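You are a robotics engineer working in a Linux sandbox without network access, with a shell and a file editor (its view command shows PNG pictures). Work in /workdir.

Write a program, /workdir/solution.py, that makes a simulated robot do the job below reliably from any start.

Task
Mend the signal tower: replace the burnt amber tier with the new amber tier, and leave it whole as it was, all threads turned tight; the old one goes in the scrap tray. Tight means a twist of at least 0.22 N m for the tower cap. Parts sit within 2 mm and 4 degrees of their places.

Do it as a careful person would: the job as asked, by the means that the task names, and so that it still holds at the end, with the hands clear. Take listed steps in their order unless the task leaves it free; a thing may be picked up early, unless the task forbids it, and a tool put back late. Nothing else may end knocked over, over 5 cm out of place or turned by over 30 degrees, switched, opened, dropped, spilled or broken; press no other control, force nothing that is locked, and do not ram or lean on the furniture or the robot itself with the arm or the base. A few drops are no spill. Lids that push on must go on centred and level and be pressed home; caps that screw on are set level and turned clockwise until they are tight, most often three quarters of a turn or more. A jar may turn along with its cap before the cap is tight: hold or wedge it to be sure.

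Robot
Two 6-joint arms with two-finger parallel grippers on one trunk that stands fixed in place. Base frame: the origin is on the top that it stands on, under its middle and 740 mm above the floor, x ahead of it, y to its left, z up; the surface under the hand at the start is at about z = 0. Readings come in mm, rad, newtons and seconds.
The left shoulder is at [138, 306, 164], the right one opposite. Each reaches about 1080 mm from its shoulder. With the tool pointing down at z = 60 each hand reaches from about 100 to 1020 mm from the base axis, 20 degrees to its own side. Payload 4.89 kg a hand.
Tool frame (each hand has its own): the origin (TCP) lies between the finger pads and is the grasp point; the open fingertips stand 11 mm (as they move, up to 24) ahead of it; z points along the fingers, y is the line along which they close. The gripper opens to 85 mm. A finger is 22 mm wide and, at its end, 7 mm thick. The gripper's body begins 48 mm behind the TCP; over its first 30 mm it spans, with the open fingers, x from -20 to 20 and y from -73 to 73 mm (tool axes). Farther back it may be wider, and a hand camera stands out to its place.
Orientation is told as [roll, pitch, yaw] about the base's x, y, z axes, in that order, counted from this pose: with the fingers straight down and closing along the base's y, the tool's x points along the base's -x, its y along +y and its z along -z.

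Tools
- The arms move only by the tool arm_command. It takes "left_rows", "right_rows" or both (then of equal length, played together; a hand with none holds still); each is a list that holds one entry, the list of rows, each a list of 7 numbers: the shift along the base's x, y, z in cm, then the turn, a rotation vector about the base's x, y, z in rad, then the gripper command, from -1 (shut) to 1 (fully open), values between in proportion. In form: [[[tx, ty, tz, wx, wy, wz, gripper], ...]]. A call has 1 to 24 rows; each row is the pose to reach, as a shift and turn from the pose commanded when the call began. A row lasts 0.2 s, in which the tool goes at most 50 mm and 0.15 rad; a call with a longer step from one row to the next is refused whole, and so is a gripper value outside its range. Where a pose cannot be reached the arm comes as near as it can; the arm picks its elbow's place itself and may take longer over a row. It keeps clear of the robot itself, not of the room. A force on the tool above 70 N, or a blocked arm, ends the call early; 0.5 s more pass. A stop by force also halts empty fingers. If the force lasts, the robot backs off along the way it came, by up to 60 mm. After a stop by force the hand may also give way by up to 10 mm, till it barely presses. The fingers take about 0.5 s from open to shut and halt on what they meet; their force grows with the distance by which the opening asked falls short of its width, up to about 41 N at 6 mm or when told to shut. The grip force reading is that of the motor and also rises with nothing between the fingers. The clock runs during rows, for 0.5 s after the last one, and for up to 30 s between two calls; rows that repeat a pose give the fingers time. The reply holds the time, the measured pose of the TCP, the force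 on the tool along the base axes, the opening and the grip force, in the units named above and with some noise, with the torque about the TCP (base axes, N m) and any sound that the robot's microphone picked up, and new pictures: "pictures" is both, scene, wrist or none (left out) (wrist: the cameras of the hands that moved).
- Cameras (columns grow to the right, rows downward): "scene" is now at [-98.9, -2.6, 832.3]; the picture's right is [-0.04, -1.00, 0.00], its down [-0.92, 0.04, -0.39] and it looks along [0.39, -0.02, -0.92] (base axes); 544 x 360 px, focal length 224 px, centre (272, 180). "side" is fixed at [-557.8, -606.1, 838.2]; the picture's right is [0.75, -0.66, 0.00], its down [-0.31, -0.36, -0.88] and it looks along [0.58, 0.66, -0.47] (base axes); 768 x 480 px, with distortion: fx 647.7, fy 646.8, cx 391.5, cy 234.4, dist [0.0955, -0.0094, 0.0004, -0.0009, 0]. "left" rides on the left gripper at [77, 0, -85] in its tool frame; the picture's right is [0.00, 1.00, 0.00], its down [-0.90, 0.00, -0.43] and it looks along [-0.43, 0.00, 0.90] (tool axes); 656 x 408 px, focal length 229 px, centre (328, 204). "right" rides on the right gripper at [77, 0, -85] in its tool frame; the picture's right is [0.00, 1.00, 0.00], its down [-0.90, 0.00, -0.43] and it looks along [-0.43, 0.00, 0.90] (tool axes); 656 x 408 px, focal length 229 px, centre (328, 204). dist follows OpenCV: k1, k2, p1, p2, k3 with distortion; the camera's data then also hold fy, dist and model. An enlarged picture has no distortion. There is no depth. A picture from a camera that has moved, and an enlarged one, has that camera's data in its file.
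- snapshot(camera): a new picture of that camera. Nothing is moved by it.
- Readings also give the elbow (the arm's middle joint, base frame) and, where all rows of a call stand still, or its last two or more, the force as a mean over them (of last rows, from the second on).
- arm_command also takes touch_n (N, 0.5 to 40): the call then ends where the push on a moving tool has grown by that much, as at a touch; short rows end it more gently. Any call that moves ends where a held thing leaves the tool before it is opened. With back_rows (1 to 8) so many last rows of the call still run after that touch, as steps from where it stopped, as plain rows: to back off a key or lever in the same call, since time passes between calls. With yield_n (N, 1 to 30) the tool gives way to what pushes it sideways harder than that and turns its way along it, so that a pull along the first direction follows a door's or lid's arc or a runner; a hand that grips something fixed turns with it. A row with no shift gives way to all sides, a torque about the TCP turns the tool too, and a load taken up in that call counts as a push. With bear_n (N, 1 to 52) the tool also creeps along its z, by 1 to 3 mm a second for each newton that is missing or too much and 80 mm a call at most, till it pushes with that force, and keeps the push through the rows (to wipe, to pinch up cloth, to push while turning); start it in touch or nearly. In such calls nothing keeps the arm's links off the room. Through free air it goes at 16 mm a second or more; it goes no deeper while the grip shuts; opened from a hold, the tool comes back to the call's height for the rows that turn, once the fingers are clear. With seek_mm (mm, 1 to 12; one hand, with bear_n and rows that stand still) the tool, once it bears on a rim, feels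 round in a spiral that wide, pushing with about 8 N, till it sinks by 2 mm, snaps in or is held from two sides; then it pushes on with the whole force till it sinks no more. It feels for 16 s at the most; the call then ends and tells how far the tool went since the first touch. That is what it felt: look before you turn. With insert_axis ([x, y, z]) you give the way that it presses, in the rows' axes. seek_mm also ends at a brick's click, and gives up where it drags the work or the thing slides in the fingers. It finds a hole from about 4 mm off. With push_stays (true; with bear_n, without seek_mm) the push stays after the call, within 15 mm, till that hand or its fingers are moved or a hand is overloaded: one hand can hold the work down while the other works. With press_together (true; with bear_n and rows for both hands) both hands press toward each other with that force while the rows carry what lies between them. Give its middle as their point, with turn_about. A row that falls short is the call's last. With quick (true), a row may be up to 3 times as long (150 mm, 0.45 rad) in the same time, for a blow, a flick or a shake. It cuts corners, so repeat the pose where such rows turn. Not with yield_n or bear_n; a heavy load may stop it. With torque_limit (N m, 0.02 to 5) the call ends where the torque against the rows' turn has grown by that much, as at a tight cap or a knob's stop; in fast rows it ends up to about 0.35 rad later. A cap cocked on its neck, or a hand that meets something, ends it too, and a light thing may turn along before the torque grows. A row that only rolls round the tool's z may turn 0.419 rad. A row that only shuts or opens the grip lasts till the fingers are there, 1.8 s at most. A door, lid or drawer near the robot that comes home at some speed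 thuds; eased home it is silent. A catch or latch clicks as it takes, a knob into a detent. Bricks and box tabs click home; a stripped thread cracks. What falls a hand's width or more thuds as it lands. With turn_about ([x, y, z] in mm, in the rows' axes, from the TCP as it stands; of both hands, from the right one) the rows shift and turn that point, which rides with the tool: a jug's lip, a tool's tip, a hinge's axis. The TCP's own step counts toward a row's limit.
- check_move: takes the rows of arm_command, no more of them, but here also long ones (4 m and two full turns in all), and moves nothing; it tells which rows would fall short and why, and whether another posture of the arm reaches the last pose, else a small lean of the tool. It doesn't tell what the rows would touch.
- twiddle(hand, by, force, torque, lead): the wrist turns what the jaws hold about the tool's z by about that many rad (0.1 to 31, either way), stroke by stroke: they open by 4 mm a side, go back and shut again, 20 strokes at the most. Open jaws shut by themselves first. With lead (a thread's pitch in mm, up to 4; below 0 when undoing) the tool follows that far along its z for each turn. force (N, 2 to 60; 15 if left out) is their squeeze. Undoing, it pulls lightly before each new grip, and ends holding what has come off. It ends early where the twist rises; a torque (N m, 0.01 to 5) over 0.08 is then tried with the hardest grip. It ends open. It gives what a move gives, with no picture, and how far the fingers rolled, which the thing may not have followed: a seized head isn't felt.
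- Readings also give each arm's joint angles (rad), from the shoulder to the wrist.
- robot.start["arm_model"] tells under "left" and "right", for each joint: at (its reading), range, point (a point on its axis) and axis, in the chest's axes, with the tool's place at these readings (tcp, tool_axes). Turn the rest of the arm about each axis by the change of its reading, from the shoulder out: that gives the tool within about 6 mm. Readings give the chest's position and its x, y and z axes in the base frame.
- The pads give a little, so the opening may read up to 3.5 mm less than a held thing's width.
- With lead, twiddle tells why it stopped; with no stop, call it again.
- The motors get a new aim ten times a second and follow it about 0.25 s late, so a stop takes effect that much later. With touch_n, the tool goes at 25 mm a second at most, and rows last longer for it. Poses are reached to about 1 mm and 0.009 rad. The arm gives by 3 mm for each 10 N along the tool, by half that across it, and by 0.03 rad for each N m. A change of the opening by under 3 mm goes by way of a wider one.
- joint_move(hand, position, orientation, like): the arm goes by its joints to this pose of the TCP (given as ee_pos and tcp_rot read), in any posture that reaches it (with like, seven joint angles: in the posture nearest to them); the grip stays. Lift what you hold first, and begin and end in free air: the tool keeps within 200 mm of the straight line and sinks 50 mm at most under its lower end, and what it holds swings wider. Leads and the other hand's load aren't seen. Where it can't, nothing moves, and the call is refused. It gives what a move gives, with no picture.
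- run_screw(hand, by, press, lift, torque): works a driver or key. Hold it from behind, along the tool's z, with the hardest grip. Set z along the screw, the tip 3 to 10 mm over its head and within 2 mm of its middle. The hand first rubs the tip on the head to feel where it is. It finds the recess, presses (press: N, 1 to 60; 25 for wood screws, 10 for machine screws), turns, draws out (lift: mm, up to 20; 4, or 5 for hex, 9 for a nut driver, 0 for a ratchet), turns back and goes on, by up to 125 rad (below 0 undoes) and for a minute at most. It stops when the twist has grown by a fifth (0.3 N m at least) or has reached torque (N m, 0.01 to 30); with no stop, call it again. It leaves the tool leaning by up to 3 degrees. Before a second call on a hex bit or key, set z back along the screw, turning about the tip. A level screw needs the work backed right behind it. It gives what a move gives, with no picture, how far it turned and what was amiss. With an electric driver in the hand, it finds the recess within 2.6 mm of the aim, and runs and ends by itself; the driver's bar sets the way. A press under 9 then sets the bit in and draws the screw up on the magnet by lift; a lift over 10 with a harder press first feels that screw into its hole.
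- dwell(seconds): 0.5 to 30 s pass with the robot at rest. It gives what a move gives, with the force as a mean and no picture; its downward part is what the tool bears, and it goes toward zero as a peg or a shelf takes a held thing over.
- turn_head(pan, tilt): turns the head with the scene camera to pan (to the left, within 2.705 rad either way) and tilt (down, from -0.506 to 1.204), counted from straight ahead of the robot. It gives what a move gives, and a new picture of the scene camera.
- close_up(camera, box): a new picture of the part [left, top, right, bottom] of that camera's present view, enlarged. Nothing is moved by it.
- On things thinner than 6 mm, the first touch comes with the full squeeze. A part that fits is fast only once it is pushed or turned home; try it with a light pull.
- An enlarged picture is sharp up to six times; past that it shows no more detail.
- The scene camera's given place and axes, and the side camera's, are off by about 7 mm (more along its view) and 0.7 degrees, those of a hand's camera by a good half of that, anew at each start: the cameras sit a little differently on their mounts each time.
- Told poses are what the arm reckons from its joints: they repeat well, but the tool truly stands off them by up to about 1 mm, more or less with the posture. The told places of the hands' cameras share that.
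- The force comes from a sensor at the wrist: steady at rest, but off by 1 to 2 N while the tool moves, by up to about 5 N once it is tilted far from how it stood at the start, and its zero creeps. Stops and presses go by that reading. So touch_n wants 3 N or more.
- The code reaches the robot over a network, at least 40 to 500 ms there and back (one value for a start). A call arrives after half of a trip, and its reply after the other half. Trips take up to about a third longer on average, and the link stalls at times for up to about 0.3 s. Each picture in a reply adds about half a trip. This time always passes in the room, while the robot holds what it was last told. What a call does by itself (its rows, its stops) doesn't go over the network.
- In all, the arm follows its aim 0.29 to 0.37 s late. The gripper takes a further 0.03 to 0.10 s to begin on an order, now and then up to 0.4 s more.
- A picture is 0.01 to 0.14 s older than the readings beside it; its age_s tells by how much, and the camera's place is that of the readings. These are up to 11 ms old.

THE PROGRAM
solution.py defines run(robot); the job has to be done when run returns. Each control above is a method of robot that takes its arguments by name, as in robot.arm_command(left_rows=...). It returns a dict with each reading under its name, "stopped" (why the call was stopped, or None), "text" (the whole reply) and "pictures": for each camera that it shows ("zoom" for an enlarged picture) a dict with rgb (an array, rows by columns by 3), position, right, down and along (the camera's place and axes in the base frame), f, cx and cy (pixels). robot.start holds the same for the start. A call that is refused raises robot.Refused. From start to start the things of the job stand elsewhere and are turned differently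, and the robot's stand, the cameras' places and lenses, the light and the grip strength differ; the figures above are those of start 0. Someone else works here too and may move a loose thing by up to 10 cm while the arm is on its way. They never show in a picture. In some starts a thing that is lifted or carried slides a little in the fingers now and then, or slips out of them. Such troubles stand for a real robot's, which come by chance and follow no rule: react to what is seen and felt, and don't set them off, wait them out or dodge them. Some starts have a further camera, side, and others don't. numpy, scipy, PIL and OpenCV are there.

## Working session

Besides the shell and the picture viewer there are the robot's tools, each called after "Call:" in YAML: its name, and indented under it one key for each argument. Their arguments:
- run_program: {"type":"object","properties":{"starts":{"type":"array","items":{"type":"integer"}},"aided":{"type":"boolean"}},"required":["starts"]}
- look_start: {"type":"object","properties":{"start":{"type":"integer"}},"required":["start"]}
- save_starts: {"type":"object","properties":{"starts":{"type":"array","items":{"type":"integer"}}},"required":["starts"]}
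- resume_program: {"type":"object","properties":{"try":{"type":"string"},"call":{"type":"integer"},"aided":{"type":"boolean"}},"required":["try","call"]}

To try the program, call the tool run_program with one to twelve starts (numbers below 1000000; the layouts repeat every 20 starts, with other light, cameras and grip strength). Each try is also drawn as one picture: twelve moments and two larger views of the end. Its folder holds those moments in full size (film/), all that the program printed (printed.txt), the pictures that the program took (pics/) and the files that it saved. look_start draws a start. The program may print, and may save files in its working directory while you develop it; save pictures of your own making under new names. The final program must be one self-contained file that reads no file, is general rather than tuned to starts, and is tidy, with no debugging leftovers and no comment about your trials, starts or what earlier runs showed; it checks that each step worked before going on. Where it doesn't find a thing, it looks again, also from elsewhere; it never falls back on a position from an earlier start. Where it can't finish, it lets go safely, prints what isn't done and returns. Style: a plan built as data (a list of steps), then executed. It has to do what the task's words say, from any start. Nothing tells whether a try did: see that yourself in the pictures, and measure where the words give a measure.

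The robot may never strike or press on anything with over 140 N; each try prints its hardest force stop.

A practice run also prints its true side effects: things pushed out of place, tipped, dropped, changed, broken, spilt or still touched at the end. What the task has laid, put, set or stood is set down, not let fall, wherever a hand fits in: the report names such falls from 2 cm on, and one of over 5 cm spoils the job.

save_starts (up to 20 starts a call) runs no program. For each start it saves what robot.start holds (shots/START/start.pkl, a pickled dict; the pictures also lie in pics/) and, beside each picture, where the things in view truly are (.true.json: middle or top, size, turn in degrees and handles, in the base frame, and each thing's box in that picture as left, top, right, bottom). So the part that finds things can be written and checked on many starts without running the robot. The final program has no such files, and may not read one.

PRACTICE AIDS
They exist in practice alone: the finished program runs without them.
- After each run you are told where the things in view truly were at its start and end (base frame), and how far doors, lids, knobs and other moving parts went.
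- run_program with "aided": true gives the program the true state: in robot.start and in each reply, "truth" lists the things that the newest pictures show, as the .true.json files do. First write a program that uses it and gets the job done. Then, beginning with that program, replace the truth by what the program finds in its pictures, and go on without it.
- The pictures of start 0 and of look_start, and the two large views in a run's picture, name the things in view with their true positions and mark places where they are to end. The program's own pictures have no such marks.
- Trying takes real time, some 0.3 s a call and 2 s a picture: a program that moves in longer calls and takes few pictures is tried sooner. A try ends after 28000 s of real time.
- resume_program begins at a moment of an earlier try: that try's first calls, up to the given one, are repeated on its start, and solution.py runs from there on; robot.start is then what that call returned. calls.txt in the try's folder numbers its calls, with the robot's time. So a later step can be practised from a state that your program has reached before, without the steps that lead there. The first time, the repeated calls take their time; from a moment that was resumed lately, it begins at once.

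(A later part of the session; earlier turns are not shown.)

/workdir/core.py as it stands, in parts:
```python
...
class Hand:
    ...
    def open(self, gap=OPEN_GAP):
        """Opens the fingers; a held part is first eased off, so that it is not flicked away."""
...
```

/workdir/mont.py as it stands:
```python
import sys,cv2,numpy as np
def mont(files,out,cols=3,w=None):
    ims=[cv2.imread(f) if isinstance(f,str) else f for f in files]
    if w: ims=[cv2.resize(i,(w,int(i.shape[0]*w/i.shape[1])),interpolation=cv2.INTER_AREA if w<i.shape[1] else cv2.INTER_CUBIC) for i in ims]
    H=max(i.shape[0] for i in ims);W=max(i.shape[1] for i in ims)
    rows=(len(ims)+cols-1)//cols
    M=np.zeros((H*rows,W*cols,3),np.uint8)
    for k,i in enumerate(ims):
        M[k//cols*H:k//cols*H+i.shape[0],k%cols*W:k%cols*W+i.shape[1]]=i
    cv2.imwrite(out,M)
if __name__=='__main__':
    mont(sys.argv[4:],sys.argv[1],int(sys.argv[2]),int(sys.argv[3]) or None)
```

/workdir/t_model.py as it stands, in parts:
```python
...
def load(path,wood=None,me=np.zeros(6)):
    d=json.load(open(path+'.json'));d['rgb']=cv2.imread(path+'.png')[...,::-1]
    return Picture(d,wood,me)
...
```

```bash
cd /workdir && sed -n 820,1200p core.py; cat tail.py inject.py pl.sh
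```

```text
        if not touched or hand.position[2] > rest[2] + 14:
            raise Trouble(f"the {self.held.name} did not come to rest where it should")
        self.let_go("table")
        hand.move(hand.aim + 55 * UP, yaw, lean, step=20)

    # ---- taking parts

    def take(self, part):
        """Gets a part into the hand, upright, from wherever it is."""
        for _ in range(8):
            if part.place != "tower":
                self.locate(part)
            if part.place == "tower":
                part.centre, part.axis = at(self.tower, part.seat), UP
                return self.unscrew(part) if part.shape is CAP else self.pull_off(part)
            part.place = "lost"
            if part.axis[2] > 0.7:
                xy = part.centre[:2]
                yaw = self.hand.yaw
                if self.clearance(xy, yaw) < 10:
                    yaw = self.best_yaw(xy, np.arange(0, 2 * np.pi, np.pi / 12))
                floor = TRAY_FLOOR if self.tray.distance(xy) < 0 else 0.0
                return self.grasp(part, at(xy, floor + part.shape.height / 2 + part.shape.grip_height + 0.5), yaw)
            self.turn_over(part)
        raise Trouble(f"the {part.name} could not be stood upright")

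    def unscrew(self, cap):
        hand = self.hand
        hand.open()
        self.travel(at(self.tower, 195), 0.0)
        if hand.move(at(self.tower, cap.seat + CAP.grip_height), 0.0, 0.0, step=5, touch=5):
            raise Trouble("the fingers met something over the cap")
        if "come off" not in hand.twiddle(-31.0) or abs(hand.read("finger_gap") - 2 * CAP.radius) > 5:
            cap.place = "lost"
            raise Trouble("the cap did not come off its thread")
        hand.holding = 2 * CAP.radius
        cap.centre = at(self.tower, hand.position[2] - CAP.grip_height)
        self.take_hold(cap)
        hand.move(hand.aim + 25 * UP, lean=0.0, step=8)

    def pull_off(self, tier):
        self.hand.open()
        self.travel(at(self.tower, 185), 0.0)
        self.grasp(tier, tier.centre + tier.shape.grip_height * UP, 0.0)
        if self.hand.move(at(self.tower, CRUISE), 0.0, 0.0, step=5, touch=15):
            raise Trouble(f"the {tier.name} sticks on the rod")

    def turn_over(self, part):
        """Turns a fallen part a quarter turn toward upright, or first brings it to where there is room for that."""
        spot, heading, cost = self.leaning_spot()
        lying = abs(part.axis[2]) < 0.7
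        own_heading = heading_of(part.axis) if lying else heading
        xy, shape = part.centre[:2], part.shape
        before = resting_height(shape, part.axis)
        self.hand.open(80.0)
        if self.leaning_cost(xy, own_heading) > cost + 150:
            yaw = self.best_yaw(xy, own_heading + np.arange(0, 2 * np.pi, np.pi / (2 if lying else 12)))
            endwise = lying and abs(np.sin(yaw - own_heading)) > 0.5
            self.grasp(part, at(xy, max(part.centre[2] + 8, part.centre[2] - before + FINGER_REACH + 4)), yaw,
                       width=shape.height if endwise else None)
            self.set_down(at(spot, before), self.hand.reachable_yaw(spot, yaw + heading - own_heading))
            return
        after = shape.height / 2 if lying else shape.radius
        yaw = self.hand.reachable_yaw(xy, own_heading)
        rise = max(2.0, 24.5 - before)
        ahead = max(25.5 - after, 0.6 * rise)
        self.grasp(part, at(xy, before + rise) + ahead * turn(yaw)[:, 0], yaw, LEANS[0])
        self.hand.move(self.hand.aim + 30 * UP, yaw, LEANS[0], step=15)
        self.hand.move(at(xy, after + 30) - turn(yaw, LEANS[1]) @ self.offset, yaw, LEANS[1])
        self.set_down(at(xy, after), yaw, LEANS[1])
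        self.hand.move(at(xy, 100), yaw, 0.0)

    # ---- delivering parts

    def lay_aside(self, part):
        spot = self.free_spot()
        self.set_down(at(spot, part.shape.height / 2), self.best_yaw(spot, np.arange(0, 2 * np.pi, np.pi / 12)))

    def scrap(self, part):
        for _ in range(3):
            last = self.tray.centre
            yaw = self.best_yaw(last, self.tray.heading + np.array([-0.5, 0.5]) * np.pi)
            self.travel(at(last, CRUISE) + 35 * turn(yaw)[:, 0], yaw)
            self.tray = spot_tray(self.look()) or self.tray
            if apart(self.tray.centre, last) < 15:
                break
        self.set_down(at(self.tray.centre, TRAY_FLOOR + part.shape.height / 2), yaw)
        if not self.lies_in_tray(part):
            raise Trouble(f"the {part.name} is not in the tray")

    def lies_in_tray(self, part):
        self.travel(at(part.centre, 250), self.hand.reachable_yaw(part.centre, 0.0))
        picture = self.look()
        tray = spot_tray(picture)
        if tray is None:
            return False
        self.tray = tray
        amber = picture.ground(np.argwhere(picture.masks["amber"])[:, ::-1], TRAY_FLOOR + 30)
        inside = amber[tray.distance(amber[:, :2]) < 0]
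        return len(inside) > 600 * picture.scale(at(tray.centre, 35)) ** 2

    def align_over_rod(self, part):
        """Brings the held part upright just over the rod's tip. Returns the hand's lean."""
        above = at(self.tower, ROD_TOP + 12 + part.shape.height / 2)
        yaw = self.clear_view()
        self.travel(above + turn(yaw) @ ([45, 0, 0] - self.offset), yaw)
        tilt = self.measure_hold(part)
        if abs(tilt) > 0.2 or abs(self.offset[0]) > 9 or abs(self.offset[2] + part.shape.grip_height) > 12:
            raise Trouble(f"the {part.name} has shifted too far in the fingers")
        lean = -tilt if abs(tilt) > 0.02 else 0.0
        self.hand.move(above - turn(0.0, lean) @ self.offset, 0.0, lean, step=15)
        return lean

    def lower_on_rod(self, part, depth, lean):
        """Feeds the held part onto the rod until its middle is at a height, or it is as low as the hand may go."""
        hand = self.hand
        shift = -turn(0.0, lean) @ self.offset
        line = self.tower + shift[:2]
        entered = ROD_TOP + part.shape.height / 2 + shift[2] - 8
        home = max(depth + shift[2], ROD_TOP - PALM + 3)
        for _ in range(3):
            stages = [(z, step) for z, step in ((entered, 1.0), (home + 10, 5.0), (max(home - 9, ROD_TOP - PALM + 1), 1.0))
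                      if z < hand.position[2] - 1 and (step == 1.0 or z < entered)]
            any(hand.move(at(line, z), 0.0, lean, step=step, touch=4 if step == 1.0 else 6) for z, step in stages)
            if hand.position[2] < home + 2.5:
                return
            before = hand.position
            hand.seek()
            if hand.position[2] > before[2] - 2:
                break
            line = hand.position[:2]
        if hand.position[2] > (entered - 5 if part.shape is TIER else home + 2.5):
            raise Trouble(f"the {part.name} does not go onto the rod")

    def stack(self, tier):
        self.lower_on_rod(tier, tier.seat, self.align_over_rod(tier))
        self.let_go("tower")
        self.hand.move(at(self.hand.aim, 190), step=25)
        if not self.is_seated(tier):
            tier.place = "lost"
            raise Trouble(f"the {tier.name} is not seated")

    def screw_on(self, cap):
        hand = self.hand
        lean = self.align_over_rod(cap)
        self.lower_on_rod(cap, cap.seat + THREAD_LENGTH, lean)
        # The thread is started about the cap's own axis, before the grip is changed.
        centre = hand.aim + turn(0.0, lean) @ self.offset
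        yaws = np.linspace(0, -1.6, 17)[1:]
        hand.play([(centre + 0.5 * yaw * UP - turn(yaw, lean) @ self.offset, yaw, lean) for yaw in yaws], torque_limit=0.3)
        self.let_go("tower")
        hand.move(at(self.tower, cap.seat + THREAD_LENGTH + CAP.grip_height), lean=0.0, step=5)
        if "torque asked" not in hand.twiddle(31.0, torque=TWIST):
            cap.place = "lost"
            raise Trouble("the cap does not tighten")
        twist = self.prove_twist(cap)
        hand.move(at(hand.aim, 200), step=15)
        if twist < TWIST - 0.05 or not self.is_seated(cap):
            cap.place = "lost"
            raise Trouble("the cap is not tight and level")
        print(f"The cap bears a twist of {twist:.2f} N m.")

    def prove_twist(self, cap):
        """Turns the cap on in small steps until the wrist, at rest, feels the twist asked for. Returns the last twist."""
        hand = self.hand
        place = at(self.tower, cap.seat + CAP.grip_height)
        hand.move(place, 1.0, 0.0)
        hand.close_on(2 * CAP.radius)
        twist = 0.0
        for yaw in np.arange(0.98, 0.4, -0.02):
            hand.play([(place, yaw, 0.0)] * 2)
            twist = hand.read("torque")[2]
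            if twist >= TWIST:
                break
        hand.open()
        return twist

    # ---- steps of the plan

    def make_room(self):
        """Swings the left arm up and away, so that its shoulder neither hides nor blocks anything."""
        left = Hand(self.robot, "left")
        bearing, reach, yaw = heading_of(left.aim[:2] - left.base), apart(left.aim, left.base), left.yaw
        left.move(at(left.aim, 450))
        poses = []
        for share in np.linspace(0, 1, 49)[1:]:
            swing = share * (1.9 - bearing)
            xy = left.base + (reach + share * (480 - reach)) * turn(bearing + swing)[:2, 0]
            poses.append((at(xy, 450), yaw + swing, 0.0))
        left.play(poses[:23] + poses[23:24])
        left.play(poses[24:])

    def survey(self):
        """Finds the tower, the tray and the new tier, and maps the bare table."""
        new = self.parts["new tier"]
        pictures = [self.look_from_head(), self.first]
        self.map.add(self.first)
        self.tower = spot_tower(pictures[0])
        for picture in self.look_around():
            if self.wood is None:
                self.wood = picture.wood
            pictures.insert(0, picture)
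            if self.tower is None:
                self.tower = spot_tower(picture)
            self.tray = next(filter(None, map(spot_tray, pictures)), None)
            places = [] if self.tower is None else [xy for seen in pictures for xy in self.loose_candidates(seen, new)]
            if self.tray is not None and places:
                new.centre, new.place = at(places[0], TIER.height / 2), "table"
                cells = self.map.cells
                self.map.mark((self.tray.distance(cells) < 25) | (apart(cells, new.centre) < 45) | (apart(cells, self.tower) < 70))
                return
        missing = "tower" if self.tower is None else "scrap tray" if self.tray is None else "new amber tier"
        raise Unfinished(f"the {missing} was not found")

    def measure_tower(self):
        """Looks at the cap from several sides: that gives both the rod's place and the error of the camera's mount."""
        cap = self.parts["cap"]
        for _ in range(3):
            natural = self.hand.natural_yaw(self.tower)
            views = []
            for z, yaw, size, reach in ((300, 0.0, 160, 40), (205, natural - 2, 100, 14), (205, natural, 100, 14), (205, natural + 2, 100, 14)):
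                self.travel(at(self.tower, z), yaw) if z > CRUISE else self.hand.move(at(self.tower, z), yaw, 0.0)
                guess = at(self.tower, cap.seat)
                picture = self.look_closely(guess, size)
                match = fit_part(picture, cap, guess, UP, reach, (4, 4, 4, 0, 0, 0))
                if support(picture, cap, match) > 0.5:
                    if not views:
                        self.tower = match.centre[:2]
                    views.append((picture, match.edges))

            def gaps(x):
                for picture, _ in views:
                    picture.correct(x[:6])
                return np.concatenate([edge_gaps(picture, CAP, at(self.tower + x[6:], cap.seat), UP, edges)
                                       for picture, edges in views])

            if len(views) >= 3:
                x = solve(gaps, (3, 3, 3, 0.006, 0.006, 0.006, 6, 6), (100, 50, 20, 8, 4, 2, 2, 2))
                if np.median(np.abs(gaps(x))) < 1.2:
                    self.mount_error, self.tower = x[:6], self.tower + x[6:]
                    return
        raise Unfinished("the tower could not be measured")

    def transfer(self, name, delivery):
        """Takes a part and delivers it; after trouble, finds it anew and tries again."""
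        part = self.parts[name]
        for _ in range(ATTEMPTS):
            try:
                self.take(part)
                getattr(self, delivery)(part)
                return
            except Trouble as trouble:
                print(f"Trouble with the {name}: {trouble}.")
                self.free_hand()
        raise Unfinished(f"the {name} could not be dealt with")

    def free_hand(self):
        """Leaves the hand empty, open and raised. What it still holds is set down on the table."""
        hand = self.hand
        for _ in range(3):
            try:
                if self.held is not None and not hand.holding:
                    self.let_go("lost")
                if self.held is None:
                    hand.open(max(hand.gap, OPEN_GAP))
                hand.move(at(hand.aim, max(hand.aim[2], CRUISE)), step=15)
                if self.held is not None:
                    self.look()
                    self.lay_aside(self.held)
                    continue
                return
            except Trouble as trouble:
                print(f"Trouble while freeing the hand: {trouble}.")

    def inspect(self):
        """Checks that the old tier is still in the tray, and takes the hand away."""
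        burnt = self.parts["burnt tier"]
        if not self.lies_in_tray(burnt):
            self.transfer("burnt tier", "scrap")
        self.hand.move(at(self.hand.aim, HIGH))


def run(robot):
    job = Job(robot)
    for index, (step, *arguments) in enumerate(PLAN):
        try:
            getattr(job, step)(*arguments)
        except (Trouble, Unfinished, robot.Refused) as reason:
            print(f"Stopped: {reason}.")
            print("Not done: " + "; ".join(" ".join(entry) for entry in PLAN[index:]) + ".")
            job.free_hand()
            return
    print("The tower is mended and the burnt tier is in the scrap tray.")


# ======================= practice-only logging =======================
import functools, time as _time
_run = run
_NAMES = {"cap": "tower cap", "red tier": "red tier", "burnt tier": "burnt amber tier", "new tier": "new amber tier"}
_STATE = {"truth": [], "clock": 0, "n": 0, "depth": 0}
np.set_printoptions(precision=1, suppress=True)


class _Proxy:
    def __init__(self, robot):
        self._r = robot
        self.start = robot.start
        self.Refused = robot.Refused

    def __getattr__(self, name):
        f = getattr(self._r, name)

        def call(**kw):
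            r = f(**kw)
            _STATE["n"] += 1
            if r.get("truth") and r.get("pictures"):
                _STATE["truth"] = r["truth"]
            _STATE["clock"] = r.get("clock", _STATE["clock"])
            if name in ("arm_command", "twiddle"):
                extra = [l for l in r["text"].split("\n") if not l.startswith(("left_", "right_", "chest", "head", "clock", "right joints", "left joints"))]
                if r["stopped"] or extra:
                    print("      #%d %s" % (_STATE["n"], name), np.array(r["right_ee_pos"]), "F", r["right_force"], "gap", r["right_finger_gap"], " | ".join(extra)[:260])
            return r
        return call


def _true(name):
    for t in _STATE["truth"]:
        if t["name"] == _NAMES.get(name, name):
            return t.get("centre", t.get("top")), t.get("tilt")


def _fmt(v):
    if isinstance(v, Part):
        return v.name
    if isinstance(v, Match):
        return "Match(%s ax %s ov %.2f n %d)" % (v.centre, np.round(v.axis * 100), v.overlap, len(v.edges))
    if isinstance(v, (float, np.floating)):
        return "%.3f" % v
    if isinstance(v, tuple):
        return "(" + ", ".join(map(_fmt, v)) + ")"
    return str(v)


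def _log(name, after=None):
    f = getattr(Job, name)

    @functools.wraps(f)
    def g(self, *a, **k):
        if after is None:
            print("  " * _STATE["depth"] + "[%d t%.0f] %s %s" % (_STATE["n"], _STATE["clock"], name, " ".join(map(_fmt, a))))
        _STATE["depth"] += 1
        try:
            r = f(self, *a, **k)
        finally:
            _STATE["depth"] -= 1
        if after is not None:
            print("  " * _STATE["depth"] + "[%d t%.0f] %s %s -> %s" % (_STATE["n"], _STATE["clock"], name, " ".join(map(_fmt, a)), _fmt(r)), after(self, *a))
        return r
    setattr(Job, name, g)


_log("clear_view", lambda j: "") if False else None
for _n in ("transfer", "grasp", "set_down", "turn_over", "free_hand", "inspect", "lower_on_rod"):
    _log(_n)
_log("survey", lambda j: (j.tower, j.tray, j.parts["new tier"].centre, _true("cap"), _true("new tier"), j.wood))
_log("measure_tower", lambda j: (j.tower, j.mount_error * [1, 1, 1, 1000, 1000, 1000], _true("cap")))
_log("sight", lambda j, p, xy: (p.centre, p.axis, "yaw %.2f" % j.hand.yaw, _true(p.name)))
_log("on_tower", lambda j, p: _true(p.name))
_log("measure_hold", lambda j, p: ("off", j.offset, "at", j.hand.position + j.hand.rotation.apply(j.offset), _true(p.name)))
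_log("prove_twist", lambda j, p: "")
_log("lies_in_tray", lambda j, p: (j.tray, _true(p.name)))


def run(robot):
    _run(_Proxy(robot))
    print("end", _STATE["n"], _STATE["clock"])
    print(" " * 1500)


# ======================= practice-only fault injection =======================
_INJ = {"count": None, "rng": None, "done": 0, "job": None}
_P, _MAX = 0.5, 3
_take_hold = Job.take_hold


def _armed(self, part):
    _take_hold(self, part)
    rng = _INJ["rng"]
    _INJ["job"] = self
    _INJ["count"] = None
    if part.axis[2] > 0.7 and not _INJ.get("last") == part.name and _INJ["done"] < _MAX and rng.random() < _P:
        on_rod = apart(part.centre, self.tower) < 10 and part.shape is TIER
        _INJ["count"] = int(rng.integers(12, 36) if on_rod else rng.integers(1, 20))
        _INJ["last"] = part.name


Job.take_hold = _armed


class _Dropper:
    def __init__(self, robot):
        self._r = robot
        self.start = robot.start
        self.Refused = robot.Refused
        _INJ["rng"] = np.random.default_rng(int(abs(robot.start["pictures"]["scene"]["position"][0]) * 10) + SEED)

    def __getattr__(self, name):
        return getattr(self._r, name)

    def arm_command(self, **kw):
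        rows = kw.get("right_rows", [None])[0]
        if rows and _INJ["count"] is not None:
            if rows[0][6] > -0.99:
                _INJ["count"] = None
            elif _INJ["count"] >= len(rows):
                _INJ["count"] -= len(rows)
            else:
                k = _INJ["count"]
                _INJ["count"] = None
                _INJ["done"] += 1
                rows = [list(r) for r in (rows + [rows[-1]] * 2)[:min(k + 3, 24)]]
                for r in rows[k:]:
                    r[6] = 0.6
                r = self._r.arm_command(right_rows=[rows])
                r = self._r.arm_command(right_rows=[[[0, 0, 0, 0, 0, 0, -1]] * 3])
                print("   INJECTED DROP", _INJ["job"].held.name, "near", r["right_ee_pos"])
                r = dict(r)
                r["stopped"] = "the held thing left the tool"
                return r
        return self._r.arm_command(**kw)


_run2 = run
SEED = 0


def run(robot):
    _run2(_Dropper(robot))
#!/bin/bash
# show a run's log compactly
sed -e 's/right joints allow a turn about the tool.s z of: \[[^]]*\]//' -e 's/left joints allow a turn about the tool.s z of: \[[^]]*\]//' -e 's/stopped in row \([0-9]*\) (right hand): the force on the tool changed by as much.*/TOUCH row \1/' -e 's/array(//g' runs/$1/printed.txt -e 's/stops so far: [0-9]*, the hardest at [0-9]* N//' -e 's/np.float64//' | grep -v 'gap [0-9.]* *$' | cut -c1-${2:-250}
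```

View /workdir/start0/pics/000_side.png

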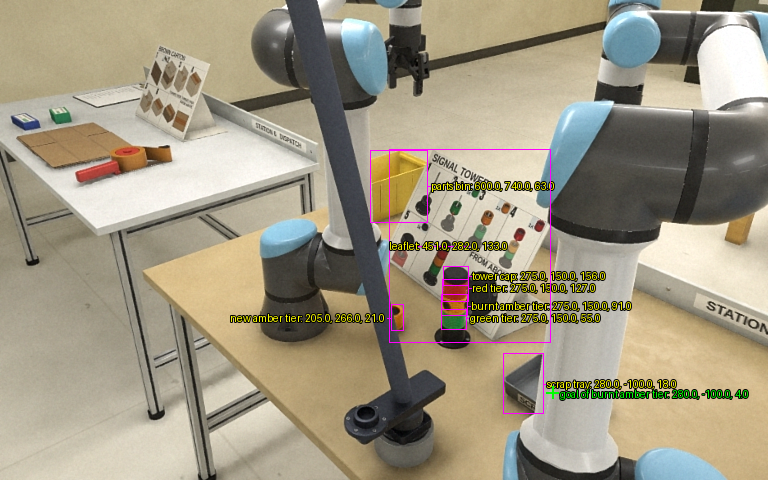

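```bash
cd /workdir && ls runs runs/012_start9 runs/012_start9/pics | head -80; cat t_survey.py; cat lay.py; ls shots; ./pl.sh 012_start9 200 | head -60
```

```text
runs:
002_start1
003_start1
004_start1
005_start1
006_start1
007_start1
008_start1
009_start1
010_start0
010_start1
010_start4
011_start0
011_start13
011_start15
011_start18
011_start2
011_start3
011_start5
011_start6
011_start7
011_start8
012_start10
012_start11
012_start12
012_start14
012_start16
012_start17
012_start19
012_start9
013_start19

runs/012_start9:
calls.txt
film
film.png
pics
printed.txt
solution.py

runs/012_start9/pics:
000_left.json
000_left.png
000_right.json
000_right.png
000_scene.json
000_scene.png
000_side.json
000_side.png
006_scene.json
006_scene.png
009_right.json
009_right.png
012_zoom.json
012_zoom.png
015_zoom.json
015_zoom.png
018_zoom.json
018_zoom.png
021_zoom.json
021_zoom.png
063_right.json
063_right.png
067_zoom.json
067_zoom.png
089_right.json
089_right.png
100_right.json
100_right.png
107_zoom.json
107_zoom.png
110_right.json
110_right.png
116_zoom.json
116_zoom.png
132_right.json
132_right.png
137_zoom.json
137_zoom.png
148_right.json
import pickle,json,glob,numpy as np,cv2,time
from core import *
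from mont import mont
ims=[]
for s in range(20):
    st=pickle.load(open(f'shots/{s}/start.pkl','rb'))
    th={}
    for f in glob.glob(f'shots/{s}/pics/*.true.json'):
        for t in json.load(open(f))['things']:
            th[t['name']]=np.array(t.get('centre',t.get('top')))
    T=th['tower cap'][:2];N=th['new amber tier'][:2];Y=T+[5,-250]
    out=f'{s:2d}'
    for cam in ('scene','right'):
        p=Picture(st['pictures'][cam])
        t=spot_tower(p);y=spot_tray(p);c=spot_parts(p,Part('n',TIER,'amber',0),None)
        out+=f' | {cam} T {None if t is None else np.round(t-T)} Y {None if y is None else (np.round(y.centre-Y).tolist(),round(float(np.degrees(y.heading))))} N {[np.round(x-N).astype(int).tolist() for x in c]}'
        if s in (0,7,18):
            im=np.full(p.rgb.shape,200,np.uint8)
            for k,col in (('table',(100,160,190)),('amber',(0,140,255)),('red',(0,0,255)),('green',(0,200,0)),('black',(0,0,0))): im[p.masks[k]]=col
            ims.append(im)
    print(out)
mont(ims[::2]+ims[1::2],'v/a.png',3,520)
import json,glob,pickle,os
for s in range(20):
    th={}
    for f in glob.glob(f'shots/{s}/pics/*.true.json'):
        for t in json.load(open(f))['things']:
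            if 'centre' in t: th[t['name']]=t
    st=pickle.load(open(f'shots/{s}/start.pkl','rb'))
    print('==',s,list(st['pictures']),st['left_ee_pos'],st['right_ee_pos'],st['head pan, tilt'], st['chest position'])
    for n,t in sorted(th.items()): print('   ',n,t['centre'],t['size'],t['yaw'])
0
1
10
11
12
13
14
15
16
17
18
19
2
3
4
5
6
7
8
9
[7 t20] survey  -> None ([264.,  80.]), Tray(centre=[ 281.5, -142.7]), heading=(1.5699639557961924)), [270.3, 102.7,  21. ]), ([275.0, 100.0, 156.0], 0), ([401.0, 186.0, 21.0], 0), [  0.1,   0.3, 138.
[15 t37] measure_tower  -> None ([275.2, 100.7]), [-4.4,  0.6, -0.8,  3.6,  0.8,  0.1]), ([275.0, 100.0, 156.0], 0))
[15 t37] transfer cap lay_aside
      #22 twiddle [274.1 100.1 175.7] F [-0.8, 0.1, -0.1] gap 73.3 fingers rolled: -16.057 | strokes: 6
      #23 twiddle [275.1 100.6 182.2] F [-0.4, 0.1, -0.5] gap 50.2 fingers rolled: -3.316 | strokes: 2 | stopped: it has come off its thread and is still held
  [24 t140] set_down [235. 230.   8.] 0.000
      #30 arm_command [235.4 230.1  25.8] F [-0.3, -0.2, 0.6] gap 50.2 TOUCH row 10
[33 t164] transfer red tier lay_aside
  [36 t170] grasp red tier [275.2 100.7 151. ] 0.000
  [39 t179] set_down [430.  25.  21.] 0.000
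   INJECTED DROP red tier near [430.4, 25.3, 218.1]
Trouble with the red tier: the part slipped out of the fingers.
  [41 t185] free_hand 
  [50 t202] sight red tier [366.   59.4] -> True ([362.9,  59.7,  21.3]), [0., 0., 1.]), 'yaw 2.09', ([363.0, 59.0, 21.0], 0))
  [50 t202] grasp red tier [362.9  59.7  45.5] 2.091
  [53 t210] set_down [390.  30.  21.] 0.262
      #58 arm_command [389.8  30.2  46.3] F [-0.3, 0.0, 0.3] gap 48.3 TOUCH row 12
[61 t230] transfer burnt tier scrap
  [64 t236] grasp burnt tier [275.2 100.7 115. ] 0.000
  [69 t250] set_down [ 280.  -149.6   25. ] -0.001
      #73 arm_command [ 280.4 -149.4   49.4] F [-0.1, 0.0, 1.0] gap 48.3 TOUCH row 13
  [78 t269] lies_in_tray burnt tier -> True (Tray(centre=[ 280.2, -149.3]), heading=(1.5656564258910437)), ([280.0, -150.0, 25.0], 0))
[78 t269] transfer new tier stack
      #80 arm_command [270.2 102.8 108. ] F [-0.3, -0.3, 0.2] gap 72.6  | stopped in row 5 (right hand): the force on the tool passed its limit at 70 N (the readings are from after the stop); the comm
Trouble with the new tier: stopped in row 5 (right hand): the force on the tool passed its limit at 70 N (the readings are from after the stop); the commanded pose is now the measured one.
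  [80 t274] free_hand 
  [84 t282] on_tower new tier -> None ([401.0, 186.0, 21.0], 0)
  [92 t307] sight new tier [404.4 187.2] -> True ([400.6, 186.1,  21. ]), [0., 0., 1.]), 'yaw -0.79', ([401.0, 186.0, 21.0], 0))
  [92 t307] grasp new tier [400.6 186.1  45.5] 0.000
   INJECTED DROP new tier near [327.1, 154.5, 380.2]
Trouble with the new tier: the part slipped out of the fingers.
  [101 t342] free_hand 
  [109 t360] sight new tier [344.2 158.9] -> True ([341.6, 157.7,  21.3]), [0., 0., 1.]), 'yaw 3.67', ([341.0, 157.0, 21.0], 0))
  [109 t360] grasp new tier [341.6 157.7  45.5] 3.667
      #113 arm_command [341.6 157.8 193.2] F [-0.1, 0.1, 0.8] gap 0.0  | stopped in row 7 (right hand): the held thing left the tool; the commanded pose is now the measured one
Trouble with the new tier: the part slipped out of the fingers.
  [113 t370] free_hand 
  [123 t395] sight new tier [360.2 130.1] -> True ([356.4, 130. ,  21.2]), [0., 0., 1.]), 'yaw 2.87', ([356.0, 129.0, 21.0], 0))
  [123 t395] grasp new tier [356.4 130.   45.5] 2.874
  [130 t412] measure_hold new tier -> -0.001 ('off', [  0.8,  -0.1, -24.1]), 'at', [307.8, 133.7, 189.1]), ([308.0, 133.0, 189.0], 0))
  [131 t416] lower_on_rod new tier 91.000 0.000
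      #134 arm_command [274.3 100.6 115.5] F [0.3, 0.3, 0.7] gap 49.0  | TOUCH row 14
  [141 t440] on_tower new tier -> Match([275.3 100.7  91.6] ax [  0.   0. 100.] ov 0.89 n 507) ([275.0, 100.0, 91.0], 0)
[141 t440] transfer red tier stack
  [145 t446] sight red tier [390.2  30.2] -> True ([390.5,  30.8,  21.1]), [0., 0., 1.]), 'yaw 0.26', ([390.0, 30.0, 21.0], 0))
  [145 t446] grasp red tier [390.5  30.8  45.5] 0.262
  [151 t459] measure_hold red tier -> -0.001 ('off', [  0.1,   0.4, -24.9]), 'at', [318.8,  89.5, 188.6]), ([319.0, 89.0, 189.0], 0))
  [152 t462] lower_on_rod red tier 127.000 0.000
      #155 arm_command [275.6 100.6 151.9] F [-0.6, -0.1, 0.6] gap 48.3  | TOUCH row 13
  [160 t481] on_tower red tier -> Match([275.4 101.  127.1] ax [  0.   0. 100.] ov 0.94 n 542) ([275.0, 100.0, 127.0], 0)
[160 t481] transfer cap screw_on
  [164 t487] sight cap [235.2 230.1] -> True ([236.2, 230.5,   7.9]), [0., 0., 1.]), 'yaw 0.00', ([236.0, 230.0, 8.0], 0))
  [164 t487] grasp cap [236.2 230.5  23. ] 0.000
  [171 t502] measure_hold cap -> 0.010 ('off', [ -0.4,   0.5, -15.1]), 'at', [318.2,  89.9, 176.2]), ([318.0, 89.0, 176.0], 0))
  [172 t505] lower_on_rod cap 159.000 0.000
      #173 arm_command [275.5 100.2 174.8] F [-0.3, 0.5, 0.5] gap 49.8  | TOUCH row 19
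      #178 twiddle [274.7 100.2 172.6] F [0.3, 0.3, -0.5] gap 73.3  | fingers rolled: 15.882 | strokes: 6
      #179 twiddle [274.7 100.4 172.8] F [0.4, 0.0, -0.2] gap 72.6  | fingers rolled: 1.449 | strokes: 3 | stopped: the twist at the wrist rose to the torque asked for
  [185 t620] prove_twist cap -> 0.470 
  [190 t628] on_tower cap -> Match([275.3 100.6 156. ] ax [ -0.  -0. 100.] ov 0.97 n 279) ([275.0, 100.0, 156.0], 0)
```

```bash
cd /workdir && ls v | head -100; ls pics | head -50; cat start0/pics/000_scene.true.json 2>/dev/null | head -50; ls start0/pics shots/0/pics; python3 -c "
import json
for t in json.load(open('shots/0/pics/000_scene.true.json'))['things']: print(t)"
```

```text
a.png
b.png
scenes0.png
scenes10.png
zooms.png
shots/0/pics:
000_left.json
000_left.png
000_left.true.json
000_right.json
000_right.png
000_right.true.json
000_scene.json
000_scene.png
000_scene.true.json
000_side.json
000_side.png
000_side.true.json

start0/pics:
000_left.json
000_left.png
000_right.json
000_right.png
000_scene.json
000_scene.png
000_side.json
000_side.png
{'name': 'green tier', 'centre': [275.0, 150.0, 55.0], 'size': [48.0, 48.0, 42.0], 'yaw': -90.0, 'tilt': 0, 'foot_top_z': [34.0, 76.0], 'box': [216, 171, 229, 181]}
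{'name': 'new amber tier', 'centre': [205.0, 266.0, 21.0], 'size': [48.0, 48.0, 42.0], 'yaw': -96.0, 'tilt': 0, 'foot_top_z': [0.0, 42.0], 'box': [184, 187, 200, 203]}
{'name': 'red tier', 'centre': [275.0, 150.0, 127.0], 'size': [48.0, 48.0, 42.0], 'yaw': -90.0, 'tilt': 0, 'foot_top_z': [106.0, 148.0], 'box': [210, 162, 226, 173]}
{'name': 'tower cap', 'centre': [275.0, 150.0, 156.0], 'size': [50.0, 50.0, 16.0], 'yaw': -90.0, 'tilt': 0, 'foot_top_z': [148.0, 164.0], 'box': [208, 154, 224, 169]}
{'name': 'burnt amber tier', 'centre': [275.0, 150.0, 91.0], 'size': [48.0, 48.0, 42.0], 'yaw': -90.0, 'tilt': 0, 'foot_top_z': [70.0, 112.0], 'box': [214, 167, 228, 177]}
{'name': 'scrap tray', 'top': [280.0, -100.0, 4.0], 'size': [132.0, 102.0], 'yaw': -90.0}
{'name': 'parts bin', 'centre': [600.0, 740.0, 63.0], 'size': [150.0, 235.0, 125.0], 'yaw': -92.0, 'tilt': 0, 'foot_top_z': [0.0, 125.0], 'handles': [[486.0, 744.0, 65.0]], 'box': [73, 76, 117, 118]}
{'name': 'leaflet', 'centre': [451.0, 282.0, 133.0], 'size': [420.0, 193.0, 265.0], 'yaw': -98.0, 'tilt': 0, 'foot_top_z': [0.0, 265.0], 'box': [112, 80, 247, 167]}
{'name': 'scrap tray', 'centre': [280.0, -100.0, 18.0], 'size': [150.0, 120.0, 35.0], 'yaw': -90.0, 'tilt': 0, 'foot_top_z': [0.0, 35.0], 'box': [268, 158, 308, 189]}
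```

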